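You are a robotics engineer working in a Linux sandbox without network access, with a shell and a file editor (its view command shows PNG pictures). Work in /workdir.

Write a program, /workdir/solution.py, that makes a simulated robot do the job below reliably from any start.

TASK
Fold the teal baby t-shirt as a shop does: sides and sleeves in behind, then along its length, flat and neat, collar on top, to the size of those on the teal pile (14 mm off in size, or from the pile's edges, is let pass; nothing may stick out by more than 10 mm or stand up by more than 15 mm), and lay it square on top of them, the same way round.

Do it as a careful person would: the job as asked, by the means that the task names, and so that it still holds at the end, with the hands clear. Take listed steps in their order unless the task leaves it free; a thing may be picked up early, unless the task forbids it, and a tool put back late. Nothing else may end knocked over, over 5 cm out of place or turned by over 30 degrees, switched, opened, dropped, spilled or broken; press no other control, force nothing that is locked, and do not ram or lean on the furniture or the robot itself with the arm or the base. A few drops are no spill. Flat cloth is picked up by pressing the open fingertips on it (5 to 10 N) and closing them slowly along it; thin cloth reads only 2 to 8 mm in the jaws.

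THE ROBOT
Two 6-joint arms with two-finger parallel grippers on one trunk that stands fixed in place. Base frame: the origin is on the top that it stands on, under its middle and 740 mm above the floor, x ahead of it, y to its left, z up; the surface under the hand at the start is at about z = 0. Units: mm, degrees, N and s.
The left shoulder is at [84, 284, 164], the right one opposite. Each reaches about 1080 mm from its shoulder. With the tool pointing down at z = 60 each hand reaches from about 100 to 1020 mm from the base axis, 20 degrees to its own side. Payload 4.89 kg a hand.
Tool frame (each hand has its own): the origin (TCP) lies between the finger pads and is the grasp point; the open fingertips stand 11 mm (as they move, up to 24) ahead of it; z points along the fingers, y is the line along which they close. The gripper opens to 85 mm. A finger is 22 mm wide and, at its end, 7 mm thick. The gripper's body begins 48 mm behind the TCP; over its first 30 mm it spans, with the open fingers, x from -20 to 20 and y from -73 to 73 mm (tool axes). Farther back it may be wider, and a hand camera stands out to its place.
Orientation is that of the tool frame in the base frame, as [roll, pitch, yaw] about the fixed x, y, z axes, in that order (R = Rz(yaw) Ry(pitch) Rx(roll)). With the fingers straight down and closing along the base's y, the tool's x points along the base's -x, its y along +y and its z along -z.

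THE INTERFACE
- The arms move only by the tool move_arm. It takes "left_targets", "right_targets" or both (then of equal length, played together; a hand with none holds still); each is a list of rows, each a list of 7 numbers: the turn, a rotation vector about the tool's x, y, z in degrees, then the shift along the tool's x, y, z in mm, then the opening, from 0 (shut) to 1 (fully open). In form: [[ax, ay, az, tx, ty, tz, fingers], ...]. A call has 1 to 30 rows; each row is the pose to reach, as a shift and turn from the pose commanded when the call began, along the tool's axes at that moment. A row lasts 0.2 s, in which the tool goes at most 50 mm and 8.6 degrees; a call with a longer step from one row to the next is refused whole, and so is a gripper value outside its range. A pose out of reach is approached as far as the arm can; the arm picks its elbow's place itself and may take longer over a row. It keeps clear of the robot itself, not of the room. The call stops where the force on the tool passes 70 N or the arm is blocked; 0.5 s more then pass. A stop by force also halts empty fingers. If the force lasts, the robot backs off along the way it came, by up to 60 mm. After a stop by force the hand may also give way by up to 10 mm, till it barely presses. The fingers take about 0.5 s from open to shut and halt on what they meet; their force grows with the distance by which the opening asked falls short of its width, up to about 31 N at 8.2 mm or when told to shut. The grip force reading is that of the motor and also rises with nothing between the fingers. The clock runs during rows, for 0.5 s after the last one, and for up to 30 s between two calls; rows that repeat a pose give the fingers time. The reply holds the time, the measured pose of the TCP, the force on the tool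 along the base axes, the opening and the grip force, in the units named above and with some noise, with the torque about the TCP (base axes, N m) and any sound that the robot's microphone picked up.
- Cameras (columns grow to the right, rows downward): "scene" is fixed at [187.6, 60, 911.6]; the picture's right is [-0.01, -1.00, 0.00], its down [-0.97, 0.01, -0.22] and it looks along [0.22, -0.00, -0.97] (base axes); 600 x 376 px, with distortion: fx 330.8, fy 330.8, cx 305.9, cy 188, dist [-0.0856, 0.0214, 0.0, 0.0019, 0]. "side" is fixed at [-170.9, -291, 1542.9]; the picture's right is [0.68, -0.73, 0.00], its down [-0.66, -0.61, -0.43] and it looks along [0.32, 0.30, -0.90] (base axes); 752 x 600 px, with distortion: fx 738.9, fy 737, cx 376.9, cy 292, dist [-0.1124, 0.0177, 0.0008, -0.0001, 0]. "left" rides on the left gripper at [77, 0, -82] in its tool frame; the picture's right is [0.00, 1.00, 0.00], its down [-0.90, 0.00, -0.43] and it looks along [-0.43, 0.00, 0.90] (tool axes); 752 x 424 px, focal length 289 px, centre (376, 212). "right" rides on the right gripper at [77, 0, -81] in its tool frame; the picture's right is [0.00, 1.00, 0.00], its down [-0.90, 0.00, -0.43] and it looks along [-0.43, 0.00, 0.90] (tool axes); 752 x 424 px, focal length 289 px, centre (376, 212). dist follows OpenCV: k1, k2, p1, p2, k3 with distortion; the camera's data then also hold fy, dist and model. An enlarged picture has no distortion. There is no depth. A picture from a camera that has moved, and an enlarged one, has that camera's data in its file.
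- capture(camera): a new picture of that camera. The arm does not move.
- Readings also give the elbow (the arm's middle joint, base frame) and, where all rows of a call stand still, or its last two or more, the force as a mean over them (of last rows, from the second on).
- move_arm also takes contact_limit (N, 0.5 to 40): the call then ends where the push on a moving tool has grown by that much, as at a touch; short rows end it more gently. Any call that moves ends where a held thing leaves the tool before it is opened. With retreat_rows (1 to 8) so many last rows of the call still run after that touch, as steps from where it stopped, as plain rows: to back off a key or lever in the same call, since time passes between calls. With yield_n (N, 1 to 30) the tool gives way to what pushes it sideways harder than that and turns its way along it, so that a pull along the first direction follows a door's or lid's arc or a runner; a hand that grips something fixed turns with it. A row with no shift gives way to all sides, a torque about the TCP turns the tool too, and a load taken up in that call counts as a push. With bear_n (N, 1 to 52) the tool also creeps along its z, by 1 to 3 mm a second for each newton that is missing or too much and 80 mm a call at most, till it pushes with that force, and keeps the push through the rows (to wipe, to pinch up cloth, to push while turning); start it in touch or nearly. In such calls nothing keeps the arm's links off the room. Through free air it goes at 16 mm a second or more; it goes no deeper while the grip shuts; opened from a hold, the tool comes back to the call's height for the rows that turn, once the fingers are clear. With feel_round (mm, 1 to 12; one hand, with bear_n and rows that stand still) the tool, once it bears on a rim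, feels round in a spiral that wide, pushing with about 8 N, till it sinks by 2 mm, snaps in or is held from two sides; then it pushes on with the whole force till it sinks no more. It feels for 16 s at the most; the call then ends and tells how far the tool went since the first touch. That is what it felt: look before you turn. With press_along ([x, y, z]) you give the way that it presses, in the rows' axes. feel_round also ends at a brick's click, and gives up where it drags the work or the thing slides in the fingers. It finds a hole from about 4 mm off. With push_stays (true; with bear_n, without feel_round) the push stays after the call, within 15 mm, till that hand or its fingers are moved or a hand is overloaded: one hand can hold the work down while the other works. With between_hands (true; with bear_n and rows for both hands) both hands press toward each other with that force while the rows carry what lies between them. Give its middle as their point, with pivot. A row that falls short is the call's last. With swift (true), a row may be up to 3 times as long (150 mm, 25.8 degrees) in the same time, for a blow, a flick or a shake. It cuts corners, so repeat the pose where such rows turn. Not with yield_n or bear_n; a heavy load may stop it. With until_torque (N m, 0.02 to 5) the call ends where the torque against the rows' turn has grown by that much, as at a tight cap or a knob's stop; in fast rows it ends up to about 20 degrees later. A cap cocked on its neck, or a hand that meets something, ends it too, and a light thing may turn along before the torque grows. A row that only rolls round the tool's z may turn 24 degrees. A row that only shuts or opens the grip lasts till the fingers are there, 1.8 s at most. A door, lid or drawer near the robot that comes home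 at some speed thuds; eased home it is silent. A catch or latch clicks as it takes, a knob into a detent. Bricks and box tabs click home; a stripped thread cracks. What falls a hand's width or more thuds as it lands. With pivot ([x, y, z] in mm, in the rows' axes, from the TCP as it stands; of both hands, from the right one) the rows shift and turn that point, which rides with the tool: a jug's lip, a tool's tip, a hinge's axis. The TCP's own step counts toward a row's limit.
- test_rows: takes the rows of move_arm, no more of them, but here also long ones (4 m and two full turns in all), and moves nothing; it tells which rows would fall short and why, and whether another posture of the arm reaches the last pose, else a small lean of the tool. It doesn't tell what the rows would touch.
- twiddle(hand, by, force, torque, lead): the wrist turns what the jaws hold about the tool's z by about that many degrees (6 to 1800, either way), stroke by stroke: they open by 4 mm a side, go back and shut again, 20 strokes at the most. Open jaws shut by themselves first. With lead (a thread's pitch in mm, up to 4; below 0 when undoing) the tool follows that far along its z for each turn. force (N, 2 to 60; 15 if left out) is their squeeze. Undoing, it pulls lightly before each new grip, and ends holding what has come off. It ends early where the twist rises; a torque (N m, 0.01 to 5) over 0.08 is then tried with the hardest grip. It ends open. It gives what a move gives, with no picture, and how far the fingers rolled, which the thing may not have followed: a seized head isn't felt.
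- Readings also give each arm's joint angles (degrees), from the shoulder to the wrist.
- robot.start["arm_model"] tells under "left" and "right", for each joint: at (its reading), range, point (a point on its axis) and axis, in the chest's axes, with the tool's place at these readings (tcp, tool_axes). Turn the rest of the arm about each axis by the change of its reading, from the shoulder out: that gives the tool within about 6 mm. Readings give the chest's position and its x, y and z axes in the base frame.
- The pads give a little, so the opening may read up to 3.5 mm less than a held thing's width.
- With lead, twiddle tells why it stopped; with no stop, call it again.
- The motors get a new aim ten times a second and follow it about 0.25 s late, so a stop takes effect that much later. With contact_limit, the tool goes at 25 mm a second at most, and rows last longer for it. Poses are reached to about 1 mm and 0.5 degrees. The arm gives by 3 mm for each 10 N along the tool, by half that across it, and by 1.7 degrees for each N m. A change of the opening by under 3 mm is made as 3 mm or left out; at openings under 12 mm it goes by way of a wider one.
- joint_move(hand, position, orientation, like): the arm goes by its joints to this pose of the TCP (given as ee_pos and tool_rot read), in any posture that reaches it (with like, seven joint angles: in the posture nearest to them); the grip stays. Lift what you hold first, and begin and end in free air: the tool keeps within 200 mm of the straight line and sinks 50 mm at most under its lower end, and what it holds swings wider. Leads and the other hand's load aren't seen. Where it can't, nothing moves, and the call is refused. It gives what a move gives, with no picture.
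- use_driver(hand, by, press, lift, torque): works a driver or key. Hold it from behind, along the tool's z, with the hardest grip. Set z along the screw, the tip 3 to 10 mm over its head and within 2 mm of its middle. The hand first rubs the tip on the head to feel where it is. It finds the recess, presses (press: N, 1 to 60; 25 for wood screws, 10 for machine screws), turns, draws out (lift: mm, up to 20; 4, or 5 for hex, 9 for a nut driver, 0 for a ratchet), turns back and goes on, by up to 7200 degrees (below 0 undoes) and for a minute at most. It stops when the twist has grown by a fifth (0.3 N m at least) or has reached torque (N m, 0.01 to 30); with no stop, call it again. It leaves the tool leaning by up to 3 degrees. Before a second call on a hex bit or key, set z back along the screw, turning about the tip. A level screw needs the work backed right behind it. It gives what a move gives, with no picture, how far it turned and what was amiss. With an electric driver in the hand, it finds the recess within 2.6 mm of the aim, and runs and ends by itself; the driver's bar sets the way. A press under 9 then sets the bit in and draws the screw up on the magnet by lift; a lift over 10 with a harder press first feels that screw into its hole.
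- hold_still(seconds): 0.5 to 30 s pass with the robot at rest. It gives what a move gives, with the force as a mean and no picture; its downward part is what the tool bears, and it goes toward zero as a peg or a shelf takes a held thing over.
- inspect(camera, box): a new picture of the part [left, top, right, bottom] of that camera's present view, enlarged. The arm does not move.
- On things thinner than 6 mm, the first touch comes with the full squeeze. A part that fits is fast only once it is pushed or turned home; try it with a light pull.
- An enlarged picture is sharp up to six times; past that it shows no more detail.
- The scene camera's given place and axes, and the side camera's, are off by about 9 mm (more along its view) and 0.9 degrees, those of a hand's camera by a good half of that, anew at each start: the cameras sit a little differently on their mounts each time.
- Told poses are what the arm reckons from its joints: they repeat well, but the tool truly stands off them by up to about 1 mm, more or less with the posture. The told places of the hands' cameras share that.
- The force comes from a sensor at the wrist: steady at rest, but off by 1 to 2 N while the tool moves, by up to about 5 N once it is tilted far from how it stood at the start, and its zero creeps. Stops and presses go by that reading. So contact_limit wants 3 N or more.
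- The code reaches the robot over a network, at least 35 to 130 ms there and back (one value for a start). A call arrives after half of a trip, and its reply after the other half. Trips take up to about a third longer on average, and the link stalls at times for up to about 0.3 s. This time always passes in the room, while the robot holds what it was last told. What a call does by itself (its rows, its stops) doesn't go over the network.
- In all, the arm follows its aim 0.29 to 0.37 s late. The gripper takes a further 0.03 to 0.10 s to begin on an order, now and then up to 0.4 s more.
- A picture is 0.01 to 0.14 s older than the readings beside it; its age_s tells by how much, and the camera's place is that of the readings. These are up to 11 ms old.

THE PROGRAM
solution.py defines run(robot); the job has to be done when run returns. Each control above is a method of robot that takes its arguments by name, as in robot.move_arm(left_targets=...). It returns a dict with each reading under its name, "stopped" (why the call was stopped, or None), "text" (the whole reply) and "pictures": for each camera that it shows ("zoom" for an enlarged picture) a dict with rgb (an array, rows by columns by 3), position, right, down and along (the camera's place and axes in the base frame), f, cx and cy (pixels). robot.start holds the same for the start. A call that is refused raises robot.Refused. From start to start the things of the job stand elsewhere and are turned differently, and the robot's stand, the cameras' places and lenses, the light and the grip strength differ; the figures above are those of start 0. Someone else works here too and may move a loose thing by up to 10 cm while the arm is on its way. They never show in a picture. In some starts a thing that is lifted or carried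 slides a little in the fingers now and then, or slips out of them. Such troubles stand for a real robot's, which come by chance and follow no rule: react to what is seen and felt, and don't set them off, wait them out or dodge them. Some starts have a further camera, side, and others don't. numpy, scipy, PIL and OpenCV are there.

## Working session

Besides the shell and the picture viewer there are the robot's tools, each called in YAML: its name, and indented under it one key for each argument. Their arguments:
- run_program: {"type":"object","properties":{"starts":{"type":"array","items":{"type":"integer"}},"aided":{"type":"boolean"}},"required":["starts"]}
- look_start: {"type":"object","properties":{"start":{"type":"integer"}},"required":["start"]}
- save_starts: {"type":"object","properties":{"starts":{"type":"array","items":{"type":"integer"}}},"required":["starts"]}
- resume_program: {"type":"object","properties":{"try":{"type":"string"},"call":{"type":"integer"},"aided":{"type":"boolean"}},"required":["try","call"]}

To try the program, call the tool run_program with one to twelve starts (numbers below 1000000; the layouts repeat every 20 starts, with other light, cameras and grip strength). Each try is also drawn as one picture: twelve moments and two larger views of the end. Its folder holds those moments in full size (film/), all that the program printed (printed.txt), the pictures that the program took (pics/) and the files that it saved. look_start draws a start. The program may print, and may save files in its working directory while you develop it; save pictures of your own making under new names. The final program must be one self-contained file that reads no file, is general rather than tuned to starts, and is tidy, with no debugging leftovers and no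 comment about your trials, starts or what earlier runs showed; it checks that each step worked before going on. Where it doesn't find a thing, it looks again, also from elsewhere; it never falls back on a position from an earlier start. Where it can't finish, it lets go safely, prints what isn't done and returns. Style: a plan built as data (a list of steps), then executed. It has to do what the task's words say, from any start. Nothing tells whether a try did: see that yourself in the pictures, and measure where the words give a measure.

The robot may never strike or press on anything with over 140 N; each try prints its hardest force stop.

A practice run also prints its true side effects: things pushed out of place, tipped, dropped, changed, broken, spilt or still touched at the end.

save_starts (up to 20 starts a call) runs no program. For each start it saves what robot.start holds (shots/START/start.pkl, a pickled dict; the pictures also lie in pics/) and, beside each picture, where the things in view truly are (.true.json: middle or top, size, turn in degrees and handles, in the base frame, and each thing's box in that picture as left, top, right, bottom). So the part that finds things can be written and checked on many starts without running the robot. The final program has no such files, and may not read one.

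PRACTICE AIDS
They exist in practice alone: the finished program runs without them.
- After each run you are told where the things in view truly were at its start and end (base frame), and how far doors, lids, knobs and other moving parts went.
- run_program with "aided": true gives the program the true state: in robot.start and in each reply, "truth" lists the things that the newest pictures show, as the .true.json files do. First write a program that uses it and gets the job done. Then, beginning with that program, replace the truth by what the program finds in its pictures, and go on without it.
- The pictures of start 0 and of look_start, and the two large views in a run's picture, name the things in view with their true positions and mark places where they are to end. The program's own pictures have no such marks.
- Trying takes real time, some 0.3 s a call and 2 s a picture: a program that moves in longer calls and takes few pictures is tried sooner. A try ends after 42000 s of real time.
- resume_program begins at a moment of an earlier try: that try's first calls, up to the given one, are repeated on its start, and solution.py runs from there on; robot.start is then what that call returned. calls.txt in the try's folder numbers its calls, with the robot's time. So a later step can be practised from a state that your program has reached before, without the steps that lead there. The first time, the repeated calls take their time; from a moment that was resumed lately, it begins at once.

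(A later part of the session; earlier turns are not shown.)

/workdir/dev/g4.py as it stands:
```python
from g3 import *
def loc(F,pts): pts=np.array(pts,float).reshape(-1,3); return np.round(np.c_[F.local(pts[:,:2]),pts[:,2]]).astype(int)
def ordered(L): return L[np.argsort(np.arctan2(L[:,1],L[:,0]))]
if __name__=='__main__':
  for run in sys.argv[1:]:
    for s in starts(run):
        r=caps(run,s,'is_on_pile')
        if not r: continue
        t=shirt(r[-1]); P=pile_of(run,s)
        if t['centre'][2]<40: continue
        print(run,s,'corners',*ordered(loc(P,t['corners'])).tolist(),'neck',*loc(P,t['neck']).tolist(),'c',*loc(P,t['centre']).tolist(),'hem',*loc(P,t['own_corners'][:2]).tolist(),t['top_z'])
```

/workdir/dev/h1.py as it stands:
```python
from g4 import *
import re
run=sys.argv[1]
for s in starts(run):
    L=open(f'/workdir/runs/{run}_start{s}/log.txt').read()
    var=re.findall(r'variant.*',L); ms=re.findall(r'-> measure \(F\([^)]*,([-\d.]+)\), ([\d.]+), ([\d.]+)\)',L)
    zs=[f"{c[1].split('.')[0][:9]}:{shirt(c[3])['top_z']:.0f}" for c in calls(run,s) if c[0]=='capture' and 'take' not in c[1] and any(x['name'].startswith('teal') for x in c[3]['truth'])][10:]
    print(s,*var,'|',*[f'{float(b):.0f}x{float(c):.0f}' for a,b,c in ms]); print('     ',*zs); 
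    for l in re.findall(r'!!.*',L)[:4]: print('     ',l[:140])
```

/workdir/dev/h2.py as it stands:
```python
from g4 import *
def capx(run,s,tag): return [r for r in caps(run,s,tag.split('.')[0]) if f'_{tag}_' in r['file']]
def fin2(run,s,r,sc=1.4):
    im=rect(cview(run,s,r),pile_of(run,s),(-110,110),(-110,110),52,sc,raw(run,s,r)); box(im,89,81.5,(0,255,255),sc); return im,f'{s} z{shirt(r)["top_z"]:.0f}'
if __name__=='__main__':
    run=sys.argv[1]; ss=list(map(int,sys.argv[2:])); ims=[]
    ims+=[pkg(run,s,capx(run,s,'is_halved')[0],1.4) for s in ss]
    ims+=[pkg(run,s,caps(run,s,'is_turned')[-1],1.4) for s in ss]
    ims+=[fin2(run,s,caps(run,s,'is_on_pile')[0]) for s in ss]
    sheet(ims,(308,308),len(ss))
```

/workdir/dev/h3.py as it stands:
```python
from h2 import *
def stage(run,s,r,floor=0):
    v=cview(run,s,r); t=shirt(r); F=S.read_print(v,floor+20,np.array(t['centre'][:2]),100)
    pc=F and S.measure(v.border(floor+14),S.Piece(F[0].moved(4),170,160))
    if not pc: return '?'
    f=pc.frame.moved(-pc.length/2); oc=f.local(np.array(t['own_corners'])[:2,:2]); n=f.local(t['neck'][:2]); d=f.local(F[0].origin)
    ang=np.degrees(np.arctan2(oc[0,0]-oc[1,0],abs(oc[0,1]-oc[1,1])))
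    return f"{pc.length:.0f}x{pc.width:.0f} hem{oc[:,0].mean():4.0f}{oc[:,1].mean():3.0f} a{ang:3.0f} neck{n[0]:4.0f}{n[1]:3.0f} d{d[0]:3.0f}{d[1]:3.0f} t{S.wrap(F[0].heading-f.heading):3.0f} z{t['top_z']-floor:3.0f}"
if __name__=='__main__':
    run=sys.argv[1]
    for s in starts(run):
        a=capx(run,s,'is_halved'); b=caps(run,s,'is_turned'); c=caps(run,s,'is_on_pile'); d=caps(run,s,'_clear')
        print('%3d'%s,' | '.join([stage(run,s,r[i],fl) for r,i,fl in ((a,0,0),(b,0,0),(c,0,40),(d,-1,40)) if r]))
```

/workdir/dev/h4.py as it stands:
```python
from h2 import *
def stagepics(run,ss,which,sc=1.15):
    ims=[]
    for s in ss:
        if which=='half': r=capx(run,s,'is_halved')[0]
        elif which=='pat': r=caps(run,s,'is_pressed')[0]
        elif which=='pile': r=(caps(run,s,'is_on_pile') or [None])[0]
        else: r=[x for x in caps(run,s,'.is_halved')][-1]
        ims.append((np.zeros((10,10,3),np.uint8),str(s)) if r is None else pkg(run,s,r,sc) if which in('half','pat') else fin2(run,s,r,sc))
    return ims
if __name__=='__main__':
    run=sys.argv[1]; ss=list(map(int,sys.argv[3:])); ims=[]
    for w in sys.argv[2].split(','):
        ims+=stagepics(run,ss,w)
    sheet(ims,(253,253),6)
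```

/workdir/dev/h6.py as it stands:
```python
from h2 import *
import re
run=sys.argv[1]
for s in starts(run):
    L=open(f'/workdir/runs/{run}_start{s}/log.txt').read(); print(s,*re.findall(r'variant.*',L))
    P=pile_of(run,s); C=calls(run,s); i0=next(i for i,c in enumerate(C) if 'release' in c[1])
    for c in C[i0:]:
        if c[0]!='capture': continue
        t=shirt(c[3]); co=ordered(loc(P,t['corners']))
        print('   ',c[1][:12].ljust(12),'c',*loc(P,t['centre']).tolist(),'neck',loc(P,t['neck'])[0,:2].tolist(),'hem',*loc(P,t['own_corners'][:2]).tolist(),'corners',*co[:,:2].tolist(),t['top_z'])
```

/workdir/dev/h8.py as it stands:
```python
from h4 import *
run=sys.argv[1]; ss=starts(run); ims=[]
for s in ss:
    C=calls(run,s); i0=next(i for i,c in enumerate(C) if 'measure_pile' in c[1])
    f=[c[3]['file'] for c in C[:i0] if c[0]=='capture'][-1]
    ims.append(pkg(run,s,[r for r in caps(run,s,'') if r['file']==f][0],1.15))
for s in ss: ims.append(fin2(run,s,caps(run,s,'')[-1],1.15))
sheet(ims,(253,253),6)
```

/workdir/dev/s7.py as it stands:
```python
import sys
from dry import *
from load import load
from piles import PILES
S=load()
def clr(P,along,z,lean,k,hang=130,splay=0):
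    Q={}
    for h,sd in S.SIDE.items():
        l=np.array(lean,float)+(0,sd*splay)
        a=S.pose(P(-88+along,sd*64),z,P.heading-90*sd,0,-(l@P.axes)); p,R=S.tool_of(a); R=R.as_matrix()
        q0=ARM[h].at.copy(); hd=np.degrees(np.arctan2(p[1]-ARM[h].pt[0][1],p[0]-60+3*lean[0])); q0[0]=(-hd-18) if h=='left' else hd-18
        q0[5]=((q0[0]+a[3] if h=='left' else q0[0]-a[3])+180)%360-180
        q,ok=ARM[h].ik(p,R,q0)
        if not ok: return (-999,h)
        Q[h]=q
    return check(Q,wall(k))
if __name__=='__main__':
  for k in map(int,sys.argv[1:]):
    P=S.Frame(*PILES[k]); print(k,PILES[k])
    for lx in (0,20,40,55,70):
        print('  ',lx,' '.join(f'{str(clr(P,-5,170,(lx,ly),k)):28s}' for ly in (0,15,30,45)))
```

```bash
cd /workdir/dev; export OMP_NUM_THREADS=1; python h1.py 016; python h6.py 016; python h10.py 016; python h8.py 016
```

```text
160 | 354x153 167x164 169x158 170x160 170x155 169x165 169x165
      side_is_i:26 side_is_i:27 is_halved:38 is_turned:37 is_presse:32 lay_on_pi:32 lay_on_pi:241 is_on_pil:70 is_presse:69
161 | 354x153 166x156 166x156 166x157 168x154 169x160 168x160
      side_is_i:23 side_is_i:27 is_halved:39 is_turned:38 is_presse:29 lay_on_pi:29 lay_on_pi:236 is_on_pil:73 is_presse:72
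162 | 354x152 170x157 170x156 170x156 170x155 170x161 170x161
      side_is_i:26 side_is_i:29 is_halved:32 is_turned:32 is_presse:29 lay_on_pi:29 lay_on_pi:239 is_on_pil:69 is_presse:67
164 | 353x150 167x154 166x153 168x155 165x150 170x155 169x156
      side_is_i:23 side_is_i:27 is_halved:32 is_turned:32 is_presse:30 lay_on_pi:30 lay_on_pi:243 is_on_pil:71 is_presse:70
165 | 353x151 170x157 170x155 169x156 169x154 169x161 169x161
      side_is_i:20 side_is_i:27 is_halved:34 is_turned:33 is_presse:29 lay_on_pi:29 lay_on_pi:237 is_on_pil:74 is_presse:72
166 | 354x149 164x152 167x151 167x150 169x154 167x153 167x153
      side_is_i:20 side_is_i:27 is_halved:33 is_turned:31 is_presse:29 lay_on_pi:29 lay_on_pi:237 is_on_pil:74 is_presse:70
167 | 354x150 165x153 165x151 166x152 170x155 170x158 170x159
      side_is_i:21 side_is_i:28 is_halved:36 is_turned:35 is_presse:33 lay_on_pi:33 lay_on_pi:233 is_on_pil:72 is_presse:71
170 | 354x150 165x155 165x156 167x156 170x155 170x156 170x157
      side_is_i:19 side_is_i:28 is_halved:36 is_turned:35 is_presse:28 lay_on_pi:28 lay_on_pi:230 is_on_pil:72 is_presse:71
171 | 354x150 164x152 165x151 165x152 170x156 178x153 177x154
      side_is_i:21 side_is_i:27 is_halved:34 is_turned:31 is_presse:29 lay_on_pi:29 lay_on_pi:237 is_on_pil:70 is_presse:68
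172 | 354x150 164x155 166x154 168x156 169x154 174x163 173x162
      side_is_i:23 side_is_i:27 is_halved:37 is_turned:36 is_presse:35 lay_on_pi:35 lay_on_pi:236 is_on_pil:71 is_presse:71
173 | 355x147 166x152 168x150 167x151 170x159 174x153 174x153
      side_is_i:22 side_is_i:28 is_halved:38 is_turned:36 is_presse:29 lay_on_pi:29 lay_on_pi:233 is_on_pil:69 is_presse:68
178 | 354x153 167x156 166x156 167x156 169x154 170x156 169x157
      side_is_i:26 side_is_i:27 is_halved:33 is_turned:34 is_presse:33 lay_on_pi:33 lay_on_pi:237 is_on_pil:71 is_presse:71
160
    is_on_pile.i c [-5, 1, 51] neck [67, 8] hem [84, 35, 51] [89, -24, 50] corners [-71, -86] [95, -72] [82, 81] [-80, 74] 70.0
    is_pressed.i c [-5, 1, 51] neck [67, 7] hem [83, 35, 51] [90, -24, 50] corners [-71, -86] [95, -72] [82, 82] [-80, 74] 69.0
161
    is_on_pile.i c [-13, -2, 51] neck [63, 1] hem [78, 31, 51] [76, -31, 51] corners [-89, -79] [80, -77] [74, 76] [-83, 72] 73.0
    is_pressed.i c [-13, -2, 51] neck [62, 0] hem [78, 31, 51] [76, -32, 51] corners [-89, -79] [80, -79] [75, 77] [-83, 72] 72.0
162
    is_on_pile.i c [-3, 1, 51] neck [70, 5] hem [89, 27, 50] [83, -30, 51] corners [-83, -71] [83, -77] [91, 73] [-72, 77] 69.0
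    is_pressed.i c [-3, 1, 51] neck [70, 5] hem [89, 26, 51] [83, -30, 51] corners [-83, -71] [83, -78] [91, 73] [-72, 77] 67.0
164
    is_on_pile.i c [-3, 1, 51] neck [65, 8] hem [93, 41, 49] [96, -26, 49] corners [-70, -81] [98, -71] [86, 83] [-80, 68] 71.0
    is_pressed.i c [-3, 1, 51] neck [65, 8] hem [93, 40, 49] [96, -25, 50] corners [-71, -81] [99, -72] [86, 83] [-80, 69] 70.0
165
    is_on_pile.i c [1, 2, 52] neck [73, 0] hem [93, 33, 49] [93, -28, 50] corners [-74, -71] [92, -76] [91, 77] [-71, 77] 74.0
    is_pressed.i c [1, 2, 51] neck [73, 0] hem [93, 32, 49] [94, -28, 50] corners [-74, -71] [92, -77] [92, 78] [-71, 77] 72.0
166
    is_on_pile.i c [-5, 5, 51] neck [69, 1] hem [87, 35, 50] [81, -25, 50] corners [-86, -64] [84, -74] [87, 82] [-79, 79] 74.0
    is_pressed.i c [-5, 5, 51] neck [70, 0] hem [87, 35, 50] [81, -25, 50] corners [-86, -65] [84, -74] [86, 83] [-79, 79] 70.0
167
    is_on_pile.i c [-11, 2, 52] neck [68, 3] hem [79, 34, 50] [77, -28, 51] corners [-89, -71] [79, -75] [78, 82] [-82, 73] 72.0
    is_pressed.i c [-11, 2, 51] neck [68, 3] hem [78, 34, 50] [77, -28, 51] corners [-89, -71] [79, -76] [77, 83] [-82, 73] 71.0
170
    is_on_pile.i c [-9, 4, 51] neck [70, -1] hem [79, 37, 50] [78, -27, 50] corners [-90, -65] [78, -74] [81, 83] [-79, 76] 72.0
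    is_pressed.i c [-9, 4, 50] neck [70, -2] hem [79, 37, 51] [78, -27, 50] corners [-90, -65] [79, -75] [81, 84] [-79, 76] 71.0
171
    is_on_pile.i c [-12, 2, 51] neck [66, 0] hem [80, 37, 50] [77, -25, 51] corners [-91, -73] [78, -75] [78, 82] [-88, 71] 70.0
    is_pressed.i c [-12, 2, 50] neck [66, -1] hem [81, 36, 50] [77, -25, 52] corners [-91, -73] [78, -76] [77, 82] [-88, 71] 68.0
172
    is_on_pile.i c [-11, -1, 52] neck [59, 11] hem [87, 26, 50] [86, -36, 51] corners [-84, -77] [86, -83] [87, 72] [-89, 66] 71.0
    is_pressed.i c [-11, -1, 52] neck [59, 11] hem [87, 26, 51] [85, -35, 51] corners [-84, -77] [86, -83] [87, 72] [-88, 67] 71.0
173
    is_on_pile.i c [-13, 2, 52] neck [60, 0] hem [82, 30, 51] [73, -18, 52] corners [-90, -66] [74, -75] [84, 74] [-84, 75] 69.0
    is_pressed.i c [-13, 2, 51] neck [61, 1] hem [83, 30, 51] [73, -18, 52] corners [-90, -67] [75, -75] [84, 75] [-84, 75] 68.0
178
    is_on_pile.i c [-16, -3, 51] neck [57, 5] hem [78, 33, 51] [80, -32, 52] corners [-85, -86] [81, -80] [75, 81] [-90, 69] 71.0
    is_pressed.i c [-16, -3, 51] neck [57, 5] hem [78, 33, 50] [80, -32, 52] corners [-85, -86] [82, -79] [74, 80] [-90, 69] 71.0
016 162 span 42 42 edge-hem   8   2 hem-neck  -2 gap [7.5, 8.2] hands 32 31 | rear -72 -83 front 91 83 hem [89, 83] neck 70 z 69
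016 165 span 42 42 edge-hem   5   2 hem-neck   0 gap [8.5, 9.2] hands 32 33 | rear -71 -74 front 91 92 hem [93, 93] neck 73 z 74
016 166 span 42 42 edge-hem   5   4 hem-neck   2 gap [7.6, 7.9] hands 30 31 | rear -79 -86 front 87 84 hem [87, 81] neck 69 z 74
016 167 span 42 42 edge-hem   7   3 hem-neck  -1 gap [8.1, 8.5] hands 30 29 | rear -82 -89 front 78 79 hem [79, 77] neck 68 z 72
016 170 span 42 42 edge-hem   5   6 hem-neck   2 gap [8.5, 8.1] hands 29 32 | rear -79 -90 front 81 78 hem [79, 78] neck 70 z 72
016 178 span 42 42 edge-hem   5   1 hem-neck  12 gap [8.0, 8.4] hands 27 30 | rear -90 -85 front 75 81 hem [78, 80] neck 57 z 71
016 173 span 44 42 edge-hem   8   4 hem-neck   5 gap [6.8, 7.2] hands 33 30 | rear -84 -90 front 84 74 hem [82, 73] neck 60 z 69
016 171 span 44 43 edge-hem   4   4 hem-neck  17 gap [8.2, 8.5] hands 27 31 | rear -88 -91 front 78 78 hem [80, 77] neck 66 z 70
016 160 span 46 42 edge-hem  10   4 hem-neck   2 gap [6.5, 8.5] hands 31 33 | rear -80 -71 front 82 95 hem [84, 89] neck 67 z 70
016 161 span 46 42 edge-hem  10   3 hem-neck   4 gap [7.6, 8.4] hands 29 31 | rear -83 -89 front 74 80 hem [78, 76] neck 63 z 73
016 164 span 48 43 edge-hem   8   2 hem-neck   9 gap [7.7, 7.9] hands 29 33 | rear -80 -70 front 86 98 hem [93, 96] neck 65 z 71
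016 172 span 53 42 edge-hem  11   0 hem-neck  10 gap [7.1, 8.0] hands 30 34 | rear -89 -84 front 87 86 hem [87, 86] neck 59 z 71
```

View /workdir/view/a.png

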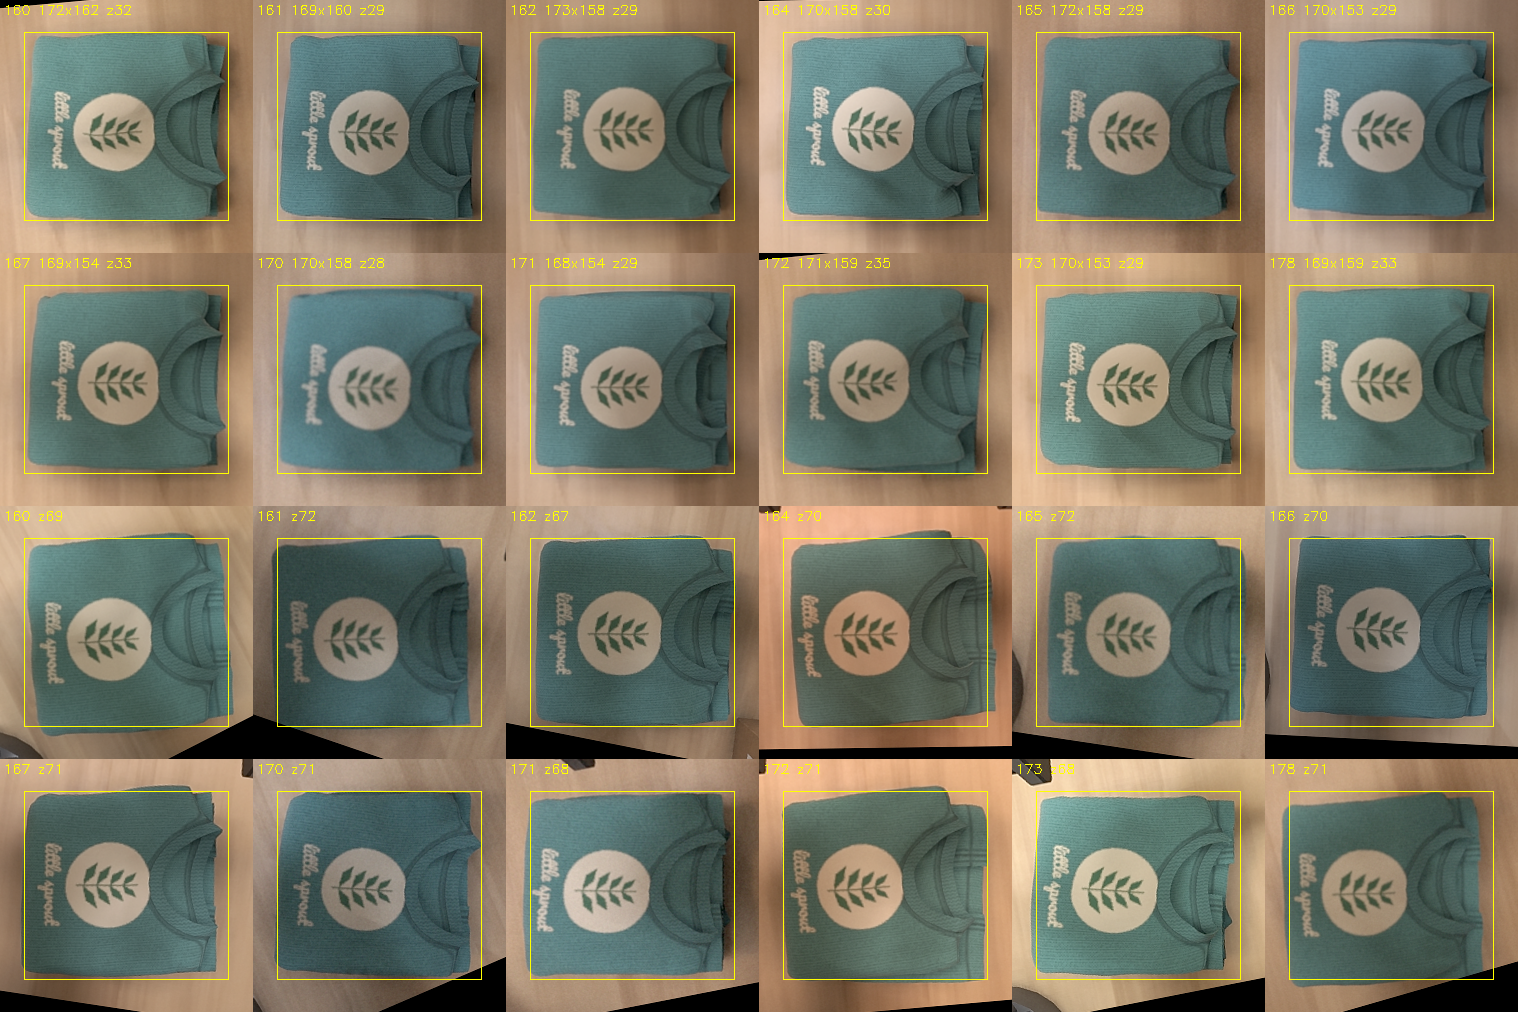

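```bash
cd /workdir/dev; cat build.py debug.py; cat h10.py h6.py; cat ../runs/016_start165/calls.txt | tail -22; ls ../runs/016_start165 ../runs/016_start165/pics | head -60; ls ../runs | grep -v start | head; ls ../runs | tail -40
```

```text
"""build.py [variant file]: development build; build.py final: the plain program"""
import sys
from load import source
src=source()
if sys.argv[1:]!=['final']:
    src+=open('/workdir/dev/debug.py').read()
    for f in sys.argv[1:]: src+=open(f).read()
open('/workdir/solution.py','w').write(src); compile(src,'s','exec'); print(len(src.split('\n')),'lines')


# ================= development only =================
import inspect as _insp, pickle as _pk, time as _time
_LOG = open('log.txt', 'a'); _N = [0]; _T0 = _time.time(); _REC = []
def _note(*a): print(*a, file=_LOG, flush=True)
def _fmt(x):
    if isinstance(x, Frame): return f'F({x.origin[0]:.1f},{x.origin[1]:.1f},{x.heading:.1f})'
    if isinstance(x, Border): return f'B{len(x)}'
    if isinstance(x, np.ndarray): return str(np.round(x, 2).tolist()) if x.size < 12 else 'array'
    if isinstance(x, (float, np.floating)): return f'{x:.1f}'
    if isinstance(x, dict): return '{' + ', '.join(f'{k}: {_fmt(v)}' for k, v in x.items()) + '}'
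    if isinstance(x, (tuple, list)): return '(' + ', '.join(map(_fmt, x)) + ')'
    return str(x) if isinstance(x, (str, int, bool, type(None), np.integer, np.bool_)) else type(x).__name__
def _tag():
    skip = ('move', 'carry_out', 'run', '_run', '_tag', 'look', 'call', 'wrapped', 'travel', 'look_from_above', 'look_over_pile', 'survey', 'package_frame', '<genexpr>', '<listcomp>', 'go', '<module>')
    return '.'.join([f.function for f in _insp.stack(0) if f.frame.f_globals is globals() and f.function not in skip][:2][::-1])
def _truth(rep):
    t = rep.get('truth') or []
    t = t['things'] if isinstance(t, dict) else t
    return [{k: v for k, v in x.items() if k != 'box'} for x in t if 't-shirt' in x['name']]
class _Proxy:
    def __init__(s, r): s._r = r; s.start = r.start; s.Refused = r.Refused; s.label = None
    def __getattr__(s, name):
        def call(**kw):
            tag = s.label or _tag(); rep = getattr(s._r, name)(**kw); _N[0] += 1
            rec = {k: v for k, v in rep.items() if k not in ('pictures', 'truth')}; rec['truth'] = _truth(rep)
            if name in ('capture', 'inspect'):
                cam = kw['camera']; pic = rep['pictures'].get(cam) or rep['pictures']['zoom']; f = f'my_{_N[0]:03d}_{tag}_{cam}.png'
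                cv2.imwrite(f, np.asarray(pic['rgb'])[:, :, ::-1]); rec['pic'] = {k: v for k, v in pic.items() if k != 'rgb'}; rec['file'] = f
                rec['errors'] = dict(_JOB[0].rig.camera_errors) if _JOB else None
                _note(f'<{_N[0]} {tag} {cam}>', [{k: v for k, v in x.items() if k not in ('name', 'corners')} for x in rec['truth'] if 'pile' in tag or x['name'][0] == 't'][:3] if cam == 'left' or 'pile' in tag else '')
            elif name == 'move_arm':
                _note(f"[{_N[0]} {tag}] t={rep.get('t')} wall={_time.time() - _T0:.0f} rows={len(kw.get('left_targets') or kw.get('right_targets'))} stop={rep.get('stopped')}")
                for h in HANDS:
                    if h + '_targets' in kw:
                        _note('    ', h[0], rep[h + '_ee_pos'], rep[h + '_tool_rot'], 'F', rep[h + '_wrist_force'], 'w', rep[h + '_grip_width'], 'q', rep[h + '_joint angles'])
            else: _note(f'[{_N[0]} {tag} {name}]', rep.get('text'))
            _REC.append((name, tag, kw, rec)); _pk.dump(_REC, open('calls.pkl', 'wb'))
            return rep
        return call
_JOB = []
def _which(robot, keys):
    p = np.array(robot.start['pictures']['scene']['position'])
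    return min(keys, key=lambda k: np.linalg.norm(p - keys[k]))
def _wrap(owner, name):
    f = owner[name] if isinstance(owner, dict) else getattr(owner, name)
    def wrapped(*a, **kw):
        try: r = f(*a, **kw)
        except Exception as e:
            _note('  !!', name, repr(e)); raise
        _note('  ->', name, _fmt(r)); return r
    if isinstance(owner, dict): owner[name] = wrapped
    else: setattr(owner, name, wrapped)
def _step(name): return next(i for i, s in enumerate(PLAN) if s.act and s.act.__name__ == name)
for _n in ('fit', 'measure', 'read_print', 'mounting_errors', 'find_shirt', 'take', 'fold', 'carry_out'): _wrap(globals(), _n)
_init = Job.__init__
def _init2(self, robot): _init(self, robot); _JOB[:] = [self]
Job.__init__ = _init2
def _snap(label, *cams):
    r = _JOB[0].rig.robot; r.label = label
    for c in cams: r.capture(camera=c)
    r.label = None
_let = Job.let_go
def _let2(self):
    import sys; _note('  !! let_go', repr(sys.exc_info()[1])); _let(self)
Job.let_go = _let2
def _side(label, spot, z=0, az=(-90,)):
    rig = _JOB[0].rig; keep = rig.pose('left')
    for a in az:
        rig.travel({'left': pose(np.array(spot) - 120 * toward(a), z + 62, a, OPEN, 45 * toward(a)), 'right': PARKED['right']}, 110); _snap(label, 'left')
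    rig.travel({'left': pose(np.array(spot) - 60 * toward(a), 130, a, OPEN)}, 110)
_run = run
def run(robot):
    import os; _note(os.getcwd(), 'start', robot.start['left_ee_pos'], robot.start['right_ee_pos'], _truth(robot.start))
    _pk.dump({k: v for k, v in robot.start.items()}, open('start.pkl', 'wb'))
    _vary(robot)
    try: _run(_Proxy(robot))
    except Exception:
        import traceback; _note(traceback.format_exc()); print(traceback.format_exc()[-400:])
    j = _JOB[0]; _note('end', _fmt({k: v for k, v in vars(j).items()}))
def _vary(robot): pass
from h3 import *
import re,pickle
rows=[]
for run in sys.argv[1:]:
  for s in starts(run):
    C=calls(run,s); P=pile_of(run,s); L=open(f'/workdir/runs/{run}_start{s}/log.txt').read()
    tk=re.findall(r'-> take \{left: \(\[([-\d.]+), ([-\d.]+)\], ([-\d.]+), [-\d.]+, \(([\d.]+).*right: \(\[([-\d.]+), ([-\d.]+)\], [-\d.]+, [-\d.]+, \(([\d.]+)',L)[3]; tk=np.array(tk,float)
    i0=next(i for i,c in enumerate(C) if 'measure_pile' in c[1]); t0=shirt([c for c in C[:i0] if c[0]=='capture'][-1][3])
    if sum('release' in c[1] for c in C)>1: continue
    F=S.Frame(t0['centre'][:2],tk[2]); e=F.local([tk[:2],tk[4:6]])[:,0]; hem=F.local(np.array(t0['own_corners'])[:2,:2])[:,0]; nk=F.local(t0['neck'][:2])[0]
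    lo=[c[3] for c in C if 'lower' in c[1]][-1]; g=[lo[h+'_grip_width'] for h in S.HANDS]; hu=[loc(P,lo[h+'_ee_pos'])[0,0] for h in S.HANDS]
    i1=next(i for i,c in enumerate(C) if 'release' in c[1]); t=shirt(next(c for c in C[i1:] if c[0]=='capture')[3]); co=ordered(loc(P,t['corners']))
    rows.append((tk[3]+tk[6],f"{run} {s} span {tk[3]:.0f} {tk[6]:.0f} edge-hem {e[0]-hem.mean():3.0f} {e[1]-hem.mean():3.0f} hem-neck {hem.mean()-nk:3.0f} gap {g} hands {hu[0]} {hu[1]} | rear {co[3,0]} {co[0,0]} front {co[2,0]} {co[1,0]} hem {loc(P,t['own_corners'][:2])[:,0].tolist()} neck {loc(P,t['neck'])[0,0]} z {t['top_z']:.0f}"))
for r in sorted(rows): print(r[1])
from h2 import *
import re
run=sys.argv[1]
for s in starts(run):
    L=open(f'/workdir/runs/{run}_start{s}/log.txt').read(); print(s,*re.findall(r'variant.*',L))
    P=pile_of(run,s); C=calls(run,s); i0=next(i for i,c in enumerate(C) if 'release' in c[1])
    for c in C[i0:]:
        if c[0]!='capture': continue
        t=shirt(c[3]); co=ordered(loc(P,t['corners']))
        print('   ',c[1][:12].ljust(12),'c',*loc(P,t['centre']).tolist(),'neck',loc(P,t['neck'])[0,:2].tolist(),'hem',*loc(P,t['own_corners'][:2]).tolist(),'corners',*co[:,:2].tolist(),t['top_z'])
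69 128.4 s move_arm
70 128.5 s capture
71 128.6 s capture
72 129.8 s move_arm
73 131.4 s move_arm
74 133.0 s move_arm
75 137.0 s move_arm
76 139.6 s move_arm
77 143.2 s move_arm
78 143.2 s capture
79 147.1 s move_arm
80 149.2 s move_arm
81 153.0 s move_arm
82 153.1 s capture
83 157.1 s move_arm
84 158.4 s move_arm
85 160.0 s move_arm
86 161.5 s move_arm
87 162.5 s move_arm
88 163.6 s move_arm
89 167.4 s move_arm
90 167.5 s capture
../runs/016_start165:
calls.pkl
calls.txt
film
film.png
log.txt
my_002_place_shirt_left.png
my_003_place_shirt_right.png
my_008_place_shirt_left.png
my_009_place_shirt_right.png
my_011_true_cameras_right.png
my_013_true_cameras_right.png
my_015_true_cameras_right.png
my_017_true_cameras_left.png
my_019_true_cameras_left.png
my_021_true_cameras_left.png
my_023_fold_side.take_left.png
my_024_fold_side.take_right.png
my_031_side_is_in_left.png
my_033_fold_side.take_left.png
my_034_fold_side.take_right.png
my_041_side_is_in_left.png
my_043_halve.take_left.png
my_044_halve.take_right.png
my_051_is_halved_left.png
my_058_is_turned.is_halved_left.png
my_066_is_pressed.is_halved_left.png
my_068_lay_on_pile.measure_pile_right.png
my_070_lay_on_pile.take_left.png
my_071_lay_on_pile.take_right.png
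my_078_lay_on_pile.pile_has_moved_left.png
my_082_is_on_pile.is_halved_right.png
my_090_is_pressed.is_halved_right.png
pics
printed.txt
solution.py
start.pkl

../runs/016_start165/pics:
000_left.json
000_left.png
000_right.json
000_right.png
000_scene.json
000_scene.png
000_side.json
000_side.png
002_left.json
002_left.png
003_right.json
003_right.png
009_left.json
009_left.png
010_right.json
010_right.png
013_right.json
013_right.png
015_right.json
015_right.png
018_right.json
013_start113
013_start114
013_start117
013_start119
014_start120
014_start121
014_start122
014_start124
014_start125
014_start126
014_start127
014_start130
014_start131
014_start132
014_start133
014_start138
015_start140
015_start141
015_start142
015_start143
015_start145
015_start146
015_start148
015_start149
015_start151
015_start154
015_start156
015_start157
016_start160
016_start161
016_start162
016_start164
016_start165
016_start166
016_start167
016_start170
016_start171
016_start172
016_start173
016_start178
```

```bash
cd /workdir/dev; export OMP_NUM_THREADS=1; python h10.py 012 013 015 016 2>&1 | tail -60
```

```text
012 42 span 40 40 edge-hem   8   2 hem-neck  -3 gap [8.0, 8.8] hands 35 29 | rear -73 -87 front 90 80 hem [87, 80] neck 69 z 71
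012 51 span 40 40 edge-hem  -0  -3 hem-neck   6 gap [4.2, 6.8] hands 31 27 | rear -75 -88 front 81 69 hem [85, 72] neck 64 z 77
012 96 span 40 40 edge-hem   7   1 hem-neck   1 gap [8.0, 7.6] hands 43 36 | rear -66 -80 front 92 87 hem [94, 84] neck 72 z 72
012 86 span 41 40 edge-hem  12   6 hem-neck  -3 gap [6.5, 6.0] hands 39 36 | rear -77 -69 front 95 67 hem [95, 58] neck 67 z 79
012 82 span 42 40 edge-hem   8   2 hem-neck   2 gap [7.2, 8.4] hands 42 38 | rear -76 -83 front 88 79 hem [88, 81] neck 68 z 73
012 91 span 43 40 edge-hem   8  -0 hem-neck   2 gap [7.1, 8.7] hands 42 37 | rear -79 -81 front 87 87 hem [87, 85] neck 69 z 72
012 62 span 44 40 edge-hem  11  -0 hem-neck   2 gap [6.8, 7.2] hands 46 39 | rear -86 -73 front 81 83 hem [86, 71] neck 69 z 71
013 103 span 42 42 edge-hem   6   2 hem-neck   2 gap [7.6, 7.6] hands 35 32 | rear -76 -79 front 85 85 hem [87, 85] neck 74 z 72
013 105 span 42 42 edge-hem   6   5 hem-neck   2 gap [7.6, 8.2] hands 40 37 | rear -75 -74 front 88 93 hem [93, 93] neck 76 z 70
013 106 span 42 42 edge-hem   6  -0 hem-neck   1 gap [8.0, 7.6] hands 39 33 | rear -69 -69 front 96 93 hem [103, 99] neck 72 z 74
013 108 span 42 42 edge-hem  10   4 hem-neck  -7 gap [5.9, 8.5] hands 36 29 | rear -77 -84 front 74 77 hem [77, 75] neck 75 z 71
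013 109 span 42 42 edge-hem   6   4 hem-neck   6 gap [5.1, 7.7] hands 40 36 | rear -87 -86 front 79 83 hem [84, 82] neck 68 z 71
013 117 span 42 42 edge-hem   5   6 hem-neck   2 gap [7.9, 6.7] hands 38 37 | rear -66 -85 front 92 79 hem [89, 83] neck 78 z 72
016 162 span 42 42 edge-hem   8   2 hem-neck  -2 gap [7.5, 8.2] hands 32 31 | rear -72 -83 front 91 83 hem [89, 83] neck 70 z 69
016 165 span 42 42 edge-hem   5   2 hem-neck   0 gap [8.5, 9.2] hands 32 33 | rear -71 -74 front 91 92 hem [93, 93] neck 73 z 74
016 166 span 42 42 edge-hem   5   4 hem-neck   2 gap [7.6, 7.9] hands 30 31 | rear -79 -86 front 87 84 hem [87, 81] neck 69 z 74
016 167 span 42 42 edge-hem   7   3 hem-neck  -1 gap [8.1, 8.5] hands 30 29 | rear -82 -89 front 78 79 hem [79, 77] neck 68 z 72
016 170 span 42 42 edge-hem   5   6 hem-neck   2 gap [8.5, 8.1] hands 29 32 | rear -79 -90 front 81 78 hem [79, 78] neck 70 z 72
016 178 span 42 42 edge-hem   5   1 hem-neck  12 gap [8.0, 8.4] hands 27 30 | rear -90 -85 front 75 81 hem [78, 80] neck 57 z 71
012 71 span 44 40 edge-hem  11   0 hem-neck   3 gap [6.4, 8.4] hands 44 39 | rear -82 -80 front 79 79 hem [84, 75] neck 68 z 70
013 101 span 42 42 edge-hem   8   4 hem-neck   1 gap [6.4, 8.4] hands 41 36 | rear -84 -87 front 80 82 hem [82, 79] neck 73 z 73
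015 146 span 43 42 edge-hem   7   7 hem-neck   5 gap [8.4, 8.4] hands 35 38 | rear -69 -70 front 93 104 hem [101, 83] neck 66 z 74
013 113 span 44 42 edge-hem   7   6 hem-neck   7 gap [7.8, 8.1] hands 40 38 | rear -69 -79 front 86 88 hem [88, 84] neck 73 z 71
016 173 span 44 42 edge-hem   8   4 hem-neck   5 gap [6.8, 7.2] hands 33 30 | rear -84 -90 front 84 74 hem [82, 73] neck 60 z 69
013 119 span 45 42 edge-hem   5   1 hem-neck   9 gap [8.0, 7.7] hands 36 36 | rear -81 -84 front 87 86 hem [88, 84] neck 67 z 71
012 66 span 47 40 edge-hem  11   1 hem-neck   5 gap [6.9, 7.5] hands 43 39 | rear -80 -78 front 87 78 hem [89, 74] neck 67 z 75
013 100 span 45 42 edge-hem   6   4 hem-neck   7 gap [6.5, 7.6] hands 38 39 | rear -79 -83 front 83 84 hem [86, 82] neck 72 z 70
016 171 span 44 43 edge-hem   4   4 hem-neck  17 gap [8.2, 8.5] hands 27 31 | rear -88 -91 front 78 78 hem [80, 77] neck 66 z 70
015 149 span 46 42 edge-hem   9   5 hem-neck   4 gap [7.9, 7.9] hands 34 37 | rear -82 -85 front 76 85 hem [81, 81] neck 67 z 74
015 157 span 46 42 edge-hem   5   1 hem-neck   9 gap [7.7, 7.7] hands 33 37 | rear -85 -83 front 86 84 hem [85, 84] neck 68 z 69
016 160 span 46 42 edge-hem  10   4 hem-neck   2 gap [6.5, 8.5] hands 31 33 | rear -80 -71 front 82 95 hem [84, 89] neck 67 z 70
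016 161 span 46 42 edge-hem  10   3 hem-neck   4 gap [7.6, 8.4] hands 29 31 | rear -83 -89 front 74 80 hem [78, 76] neck 63 z 73
013 111 span 46 43 edge-hem   9   6 hem-neck   6 gap [7.2, 8.4] hands 36 38 | rear -81 -81 front 86 89 hem [87, 85] neck 69 z 72
015 154 span 47 43 edge-hem   6   2 hem-neck   7 gap [7.7, 7.7] hands 32 35 | rear -85 -88 front 85 82 hem [83, 84] neck 62 z 70
016 164 span 48 43 edge-hem   8   2 hem-neck   9 gap [7.7, 7.9] hands 29 33 | rear -80 -70 front 86 98 hem [93, 96] neck 65 z 71
015 148 span 49 44 edge-hem   7   3 hem-neck  13 gap [7.6, 7.6] hands 31 34 | rear -88 -83 front 80 84 hem [82, 84] neck 59 z 71
012 76 span 48 46 edge-hem   6   3 hem-neck  14 gap [7.5, 8.1] hands 42 42 | rear -86 -85 front 78 79 hem [84, 79] neck 63 z 71
012 56 span 49 46 edge-hem   8   4 hem-neck  11 gap [6.7, 7.7] hands 33 33 | rear -78 -81 front 89 88 hem [92, 86] neck 65 z 71
015 156 span 46 49 edge-hem   6   9 hem-neck   8 gap [7.3, 7.7] hands 32 35 | rear -76 -83 front 81 86 hem [83, 83] neck 64 z 73
016 172 span 53 42 edge-hem  11   0 hem-neck  10 gap [7.1, 8.0] hands 30 34 | rear -89 -84 front 87 86 hem [87, 86] neck 59 z 71
015 143 span 50 52 edge-hem   6   8 hem-neck  12 gap [8.1, 8.1] hands 31 29 | rear -83 -88 front 84 87 hem [85, 83] neck 58 z 71
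015 145 span 53 50 edge-hem   9   5 hem-neck  15 gap [7.5, 8.1] hands 28 32 | rear -88 -84 front 81 84 hem [82, 81] neck 58 z 72
015 141 span 52 51 edge-hem   7   5 hem-neck  15 gap [7.0, 8.1] hands 29 32 | rear -88 -89 front 83 84 hem [86, 84] neck 62 z 69
015 140 span 58 52 edge-hem   9   3 hem-neck  17 gap [7.6, 7.3] hands 26 29 | rear -93 -87 front 80 82 hem [83, 81] neck 54 z 68
013 114 span 58 52 edge-hem  11   5 hem-neck  16 gap [7.0, 7.8] hands 29 28 | rear -85 -91 front 86 82 hem [85, 80] neck 56 z 73
```

```bash
cd /workdir/dev; tail -75 ../runs/016_start165/log.txt | cut -c1-420 | head -52; tail -1 ../runs/016_start165/log.txt; cat h2.py | head -30; head -20 h3.py; cat s8.py | head -40
```

```text
  -> carry_out None
[67 lay_on_pile.measure_pile] t=125.8 wall=2321 rows=10 stop=None
     l [327.5, 300.1, 210.9] [-179.9, 0.1, 135.3] F [-0.5, 0.1, 0.1] w 85.1 q [-3.3, -32.0, 0.0, 132.5, 100.5, 89.8, -47.9]
     r [280.4, -252.7, 184.1] [-179.7, -12.7, -90.1] F [0.0, 0.2, 0.1] w 85.1 q [19.6, -27.2, 0.0, 134.2, 103.0, 102.0, -69.9]
<68 lay_on_pile.measure_pile right> [{'centre': [327.0, 23.0, 11.0], 'top_z': 29.0, 'own_corners': [[407.0, 53.0, 10.0], [407.0, 0.0, 11.0], [336.0, 59.0, 17.0], [343.0, -4.0, 8.0]], 'lies_open': 0.28, 'neck': [407.0, 20.0, 8.0]}, {'centre': [252.0, -332.0, 30.0], 'size': [163.0, 178.0, 20.0], 'yaw': -81.0, 'tilt': 0, 'foot_top_z': [20.0, 40.0]}, {'centre': [250.0, -325.0, 10.0], 'size': [163.0, 178.0, 20.0], 'yaw': 
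  -> read_print (F(243.5,-326.9,8.1), 36.8)
  -> read_print (F(243.7,-326.8,8.1), 36.6)
  -> measure (F(252.3,-332.2,9.1), 168.8, 154.4)
[69 lay_on_pile.take] t=128.4 wall=2329 rows=8 stop=None
     l [395.5, 84.6, 80.4] [-169.9, -0.2, 91.9] F [-0.5, 1.1, 0.9] w 41.9 q [26.2, 11.3, 0.0, 117.7, 120.0, 85.4, -62.3]
     r [394.9, -38.3, 80.5] [170.0, -0.1, -88.3] F [-0.2, -0.7, 0.2] w 42.5 q [31.0, 15.3, 0.0, 112.5, 118.9, 85.2, -61.0]
<70 lay_on_pile.take left> [{'centre': [327.0, 23.0, 11.0], 'top_z': 29.0, 'own_corners': [[407.0, 53.0, 10.0], [407.0, 0.0, 11.0], [336.0, 59.0, 17.0], [343.0, -4.0, 8.0]], 'lies_open': 0.28, 'neck': [407.0, 20.0, 8.0]}, {'centre': [252.0, -332.0, 30.0], 'size': [163.0, 178.0, 20.0], 'yaw': -81.0, 'tilt': 0, 'foot_top_z': [20.0, 40.0]}, {'centre': [250.0, -325.0, 10.0], 'size': [163.0, 178.0, 20.0], 'yaw': -84.0, 't
<71 lay_on_pile.take right> [{'centre': [327.0, 23.0, 11.0], 'top_z': 29.0, 'own_corners': [[407.0, 53.0, 10.0], [407.0, 0.0, 11.0], [336.0, 59.0, 17.0], [343.0, -4.0, 8.0]], 'lies_open': 0.28, 'neck': [407.0, 20.0, 8.0]}, {'centre': [252.0, -332.0, 30.0], 'size': [163.0, 178.0, 20.0], 'yaw': -81.0, 'tilt': 0, 'foot_top_z': [20.0, 40.0]}, {'centre': [250.0, -325.0, 10.0], 'size': [163.0, 178.0, 20.0], 'yaw': -84.0, '
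[72 lay_on_pile.take] t=129.8 wall=2349 rows=2 stop=None
     l [394.2, 84.3, 32.6] [-170.2, 0.1, 91.9] F [-0.6, 0.7, 1.2] w 41.9 q [26.2, 16.0, 0.0, 120.9, 128.3, 85.3, -62.3]
     r [396.1, -37.9, 32.7] [169.9, 0.0, -88.3] F [0.4, 0.0, 1.0] w 42.5 q [31.0, 20.0, 0.0, 114.9, 126.2, 85.1, -61.1]
[73 take.press] t=131.4 wall=2424 rows=4 stop=None
     l [393.5, 83.8, 29.0] [-170.5, 0.1, 91.9] F [0.6, 1.1, 5.0] w 41.9 q [26.3, 16.4, 0.0, 121.3, 129.3, 85.4, -62.1]
     r [395.3, -38.0, 28.8] [170.0, 0.0, -88.3] F [0.4, -0.7, 1.3] w 42.5 q [31.0, 20.4, 0.0, 115.2, 126.9, 85.1, -61.1]
[74 take.press] t=133.0 wall=2508 rows=4 stop=None
     l [393.7, 83.6, 26.9] [-170.4, 0.2, 91.9] F [0.4, 1.6, 5.3] w 42.5 q [26.3, 16.6, 0.0, 121.3, 129.6, 85.3, -62.2]
     r [394.8, -37.8, 26.2] [170.1, 0.0, -88.4] F [0.4, -2.2, 5.8] w 42.5 q [31.1, 20.6, 0.0, 115.4, 127.3, 85.2, -60.9]
[75 take.press] t=137.0 wall=2742 rows=13 stop=None
     l [375.3, 83.4, 30.3] [-170.0, -0.3, 91.8] F [1.6, 0.1, 6.0] w 8.8 q [27.4, 15.0, 0.0, 122.8, 128.9, 85.4, -61.2]
     r [377.0, -38.3, 30.0] [169.8, 0.4, -87.9] F [2.1, 0.9, 5.9] w 9.5 q [31.9, 18.8, 0.0, 117.4, 127.6, 84.6, -60.7]
  -> take {left: ([410.0, 84.68], 1.9, -88.1, (42.0, 10, 14, 4.3)), right: ([411.02, -37.35], 1.9, 91.9, (42.0, 10, 14, 4.3))}
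[76 lay_on_pile.lift] t=139.6 wall=2888 rows=9 stop=None
     l [307.4, 84.4, 225.7] [-171.9, 5.2, 92.3] F [0.1, 0.5, -0.1] w 8.5 q [29.4, -10.5, 0.0, 116.9, 102.1, 81.3, -58.9]
     r [307.8, -42.4, 225.6] [172.1, 4.8, -88.2] F [0.8, 0.2, -0.3] w 9.2 q [34.8, -5.2, 0.0, 112.3, 103.1, 81.7, -57.7]
[77 lay_on_pile.bring] t=143.2 wall=3067 rows=14 stop=None
     l [233.4, -255.0, 220.6] [-152.3, 35.4, 109.7] F [0.0, 0.2, 0.5] w 8.5 q [51.9, 18.8, 0.0, 104.2, 148.2, 52.9, -18.8]
     r [253.6, -377.9, 224.0] [154.0, -25.9, -73.4] F [-0.5, 1.8, -0.8] w 9.2 q [6.1, -26.6, 0.0, 128.9, 78.4, 117.8, -88.5]
<78 lay_on_pile.pile_has_moved left> [{'centre': [231.0, -331.0, 156.0], 'top_z': 237.0, 'own_corners': [[247.0, -283.0, 227.0], [255.0, -351.0, 211.0], [222.0, -298.0, 166.0], [234.0, -354.0, 178.0]], 'lies_open': 0.09, 'neck': [250.0, -322.0, 225.0]}, {'centre': [252.0, -332.0, 30.0], 'size': [163.0, 178.0, 20.0], 'yaw': -81.0, 'tilt': 0, 'foot_top_z': [20.0, 40.0]}, {'centre': [250.0, -325.0, 10.0], 'size': [163.0
  -> read_print (F(241.9,-325.2,101.7), 36.6)
[79 lay_on_pile.lower] t=147.1 wall=3258 rows=15 stop=None
     l [273.1, -259.5, 113.0] [-171.8, 15.3, 101.4] F [-0.2, 0.7, 1.3] w 8.5 q [57.2, 29.7, 0.0, 92.5, 133.5, 76.8, -21.2]
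     r [293.5, -385.7, 113.4] [172.0, -5.4, -79.0] F [0.5, 0.2, -0.1] w 9.2 q [-16.2, -31.2, 0.0, 146.5, 110.6, 98.5, -116.5]
[80 lay_on_pile.release] t=149.2 wall=3337 rows=7 stop=None
     l [294.8, -257.1, 140.1] [-171.8, 14.8, 101.8] F [-0.1, 0.9, -0.1] w 46.4 q [55.5, 28.6, 0.0, 89.4, 128.6, 76.7, -22.5]
     r [314.4, -379.7, 140.9] [171.9, -5.0, -79.0] F [0.1, -0.3, -1.0] w 45.5 q [-14.0, -28.5, 0.0, 140.8, 107.0, 97.9, -114.3]
[81 is_on_pile.is_halved] t=153.0 wall=3351 rows=15 stop=None
     l [328.5, 300.4, 210.6] [-179.9, 0.1, 135.1] F [-0.1, -0.2, -0.2] w 85.1 q [-3.2, -31.7, 0.0, 132.4, 100.6, 89.9, -48.1]
     r [280.2, -277.5, 193.5] [-179.9, -12.3, -89.9] F [0.3, -0.4, -0.3] w 84.8 q [14.3, -31.2, 0.0, 134.8, 100.7, 101.9, -75.5]
<82 is_on_pile.is_halved right> [{'centre': [253.0, -330.0, 52.0], 'top_z': 74.0, 'own_corners': [[339.0, -285.0, 49.0], [348.0, -345.0, 50.0], [250.0, -296.0, 57.0], [289.0, -346.0, 48.0]], 'lies_open': 0.29, 'neck': [324.0, -321.0, 46.0]}, {'centre': [252.0, -332.0, 30.0], 'size': [163.0, 178.0, 20.0], 'yaw': -81.0, 'tilt': 0, 'foot_top_z': [20.0, 40.0]}, {'centre': [250.0, -325.0, 10.0], 'size': [163.0, 178.0, 20.
  -> read_print (F(244.5,-335.4,5.3), 36.0)
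  -> measure (F(258.9,-329.4,7.6), 168.9, 160.9)
  -> carry_out None
[83 flatten.press_flat] t=157.1 wall=3366 rows=15 stop=None
     l [288.6, -258.5, 103.2] [-171.8, 14.7, 98.7] F [-0.2, 1.3, 0.8] w 56.0 q [55.9, 31.2, 0.0, 91.2, 132.2, 76.3, -25.3]
     r [304.0, -384.0, 104.7] [172.1, -5.0, -82.3] F [0.1, 0.0, -0.2] w 56.0 q [-15.9, -27.5, 0.0, 146.2, 113.4, 97.7, -112.8]
[84 flatten.press_flat] t=158.4 wall=3391 rows=3 stop=None
     l [288.6, -257.3, 73.1] [-171.8, 15.2, 98.8] F [0.4, 0.7, 0.8] w 56.3 q [55.7, 33.2, 0.0, 93.2, 136.7, 76.0, -25.3]
end {rig: Rig, fixed_cameras: (scene, side), overview: None, view: View, spot: [258.89, -329.45], floor: 41.2, shirt: F(171.4,36.9,6.0), sides_in: (1, -1), package: (F(259.4,-330.0,8.1), 168.9, 160.6), disc: [245.05, -334.97], pile: (F(252.3,-332.2,9.1), 168.8, 154.4), pile_top: 41.2, pile_spot: [243.71, -326.76], calibrated: True, pressed: set}
from g4 import *
def capx(run,s,tag): return [r for r in caps(run,s,tag.split('.')[0]) if f'_{tag}_' in r['file']]
def fin2(run,s,r,sc=1.4):
    im=rect(cview(run,s,r),pile_of(run,s),(-110,110),(-110,110),52,sc,raw(run,s,r)); box(im,89,81.5,(0,255,255),sc); return im,f'{s} z{shirt(r)["top_z"]:.0f}'
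if __name__=='__main__':
    run=sys.argv[1]; ss=list(map(int,sys.argv[2:])); ims=[]
    ims+=[pkg(run,s,capx(run,s,'is_halved')[0],1.4) for s in ss]
    ims+=[pkg(run,s,caps(run,s,'is_turned')[-1],1.4) for s in ss]
    ims+=[fin2(run,s,caps(run,s,'is_on_pile')[0]) for s in ss]
    sheet(ims,(308,308),len(ss))
from h2 import *
def stage(run,s,r,floor=0):
    v=cview(run,s,r); t=shirt(r); F=S.read_print(v,floor+20,np.array(t['centre'][:2]),100)
    pc=F and S.measure(v.border(floor+14),S.Piece(F[0].moved(4),170,160))
    if not pc: return '?'
    f=pc.frame.moved(-pc.length/2); oc=f.local(np.array(t['own_corners'])[:2,:2]); n=f.local(t['neck'][:2]); d=f.local(F[0].origin)
    ang=np.degrees(np.arctan2(oc[0,0]-oc[1,0],abs(oc[0,1]-oc[1,1])))
    return f"{pc.length:.0f}x{pc.width:.0f} hem{oc[:,0].mean():4.0f}{oc[:,1].mean():3.0f} a{ang:3.0f} neck{n[0]:4.0f}{n[1]:3.0f} d{d[0]:3.0f}{d[1]:3.0f} t{S.wrap(F[0].heading-f.heading):3.0f} z{t['top_z']-floor:3.0f}"
if __name__=='__main__':
    run=sys.argv[1]
    for s in starts(run):
        a=capx(run,s,'is_halved'); b=caps(run,s,'is_turned'); c=caps(run,s,'is_on_pile'); d=caps(run,s,'_clear')
        print('%3d'%s,' | '.join([stage(run,s,r[i],fl) for r,i,fl in ((a,0,0),(b,0,0),(c,0,40),(d,-1,40)) if r]))
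import sys,itertools
from s7 import *
def worst(along,z,lean,splay,ks=range(20)):
    r=[(clr(S.Frame(*PILES[k]),along,z,lean,k,splay=splay),k) for k in ks]
    return sorted(r)[:2]
st={'a':(-5,170),'b':(50,155),'c':(100,110),'d':(130,53),'e':(150,110)}
for n in sys.argv[1]:
    res=[]
    G=itertools.product((25,35,45),(22,28,34),(0,6)) if n in 'ab' else itertools.product((0,10,20),(0,10,20),(0,8))
    for lx,ly,sp in G:
        res.append((worst(*st[n],(lx,ly),sp,(0,1,2,3,4,5,6,9,11,13,14,15,17)),lx,ly,sp))
    print(n)
    for r in sorted(res,reverse=True)[:8]: print('   ',r)
```

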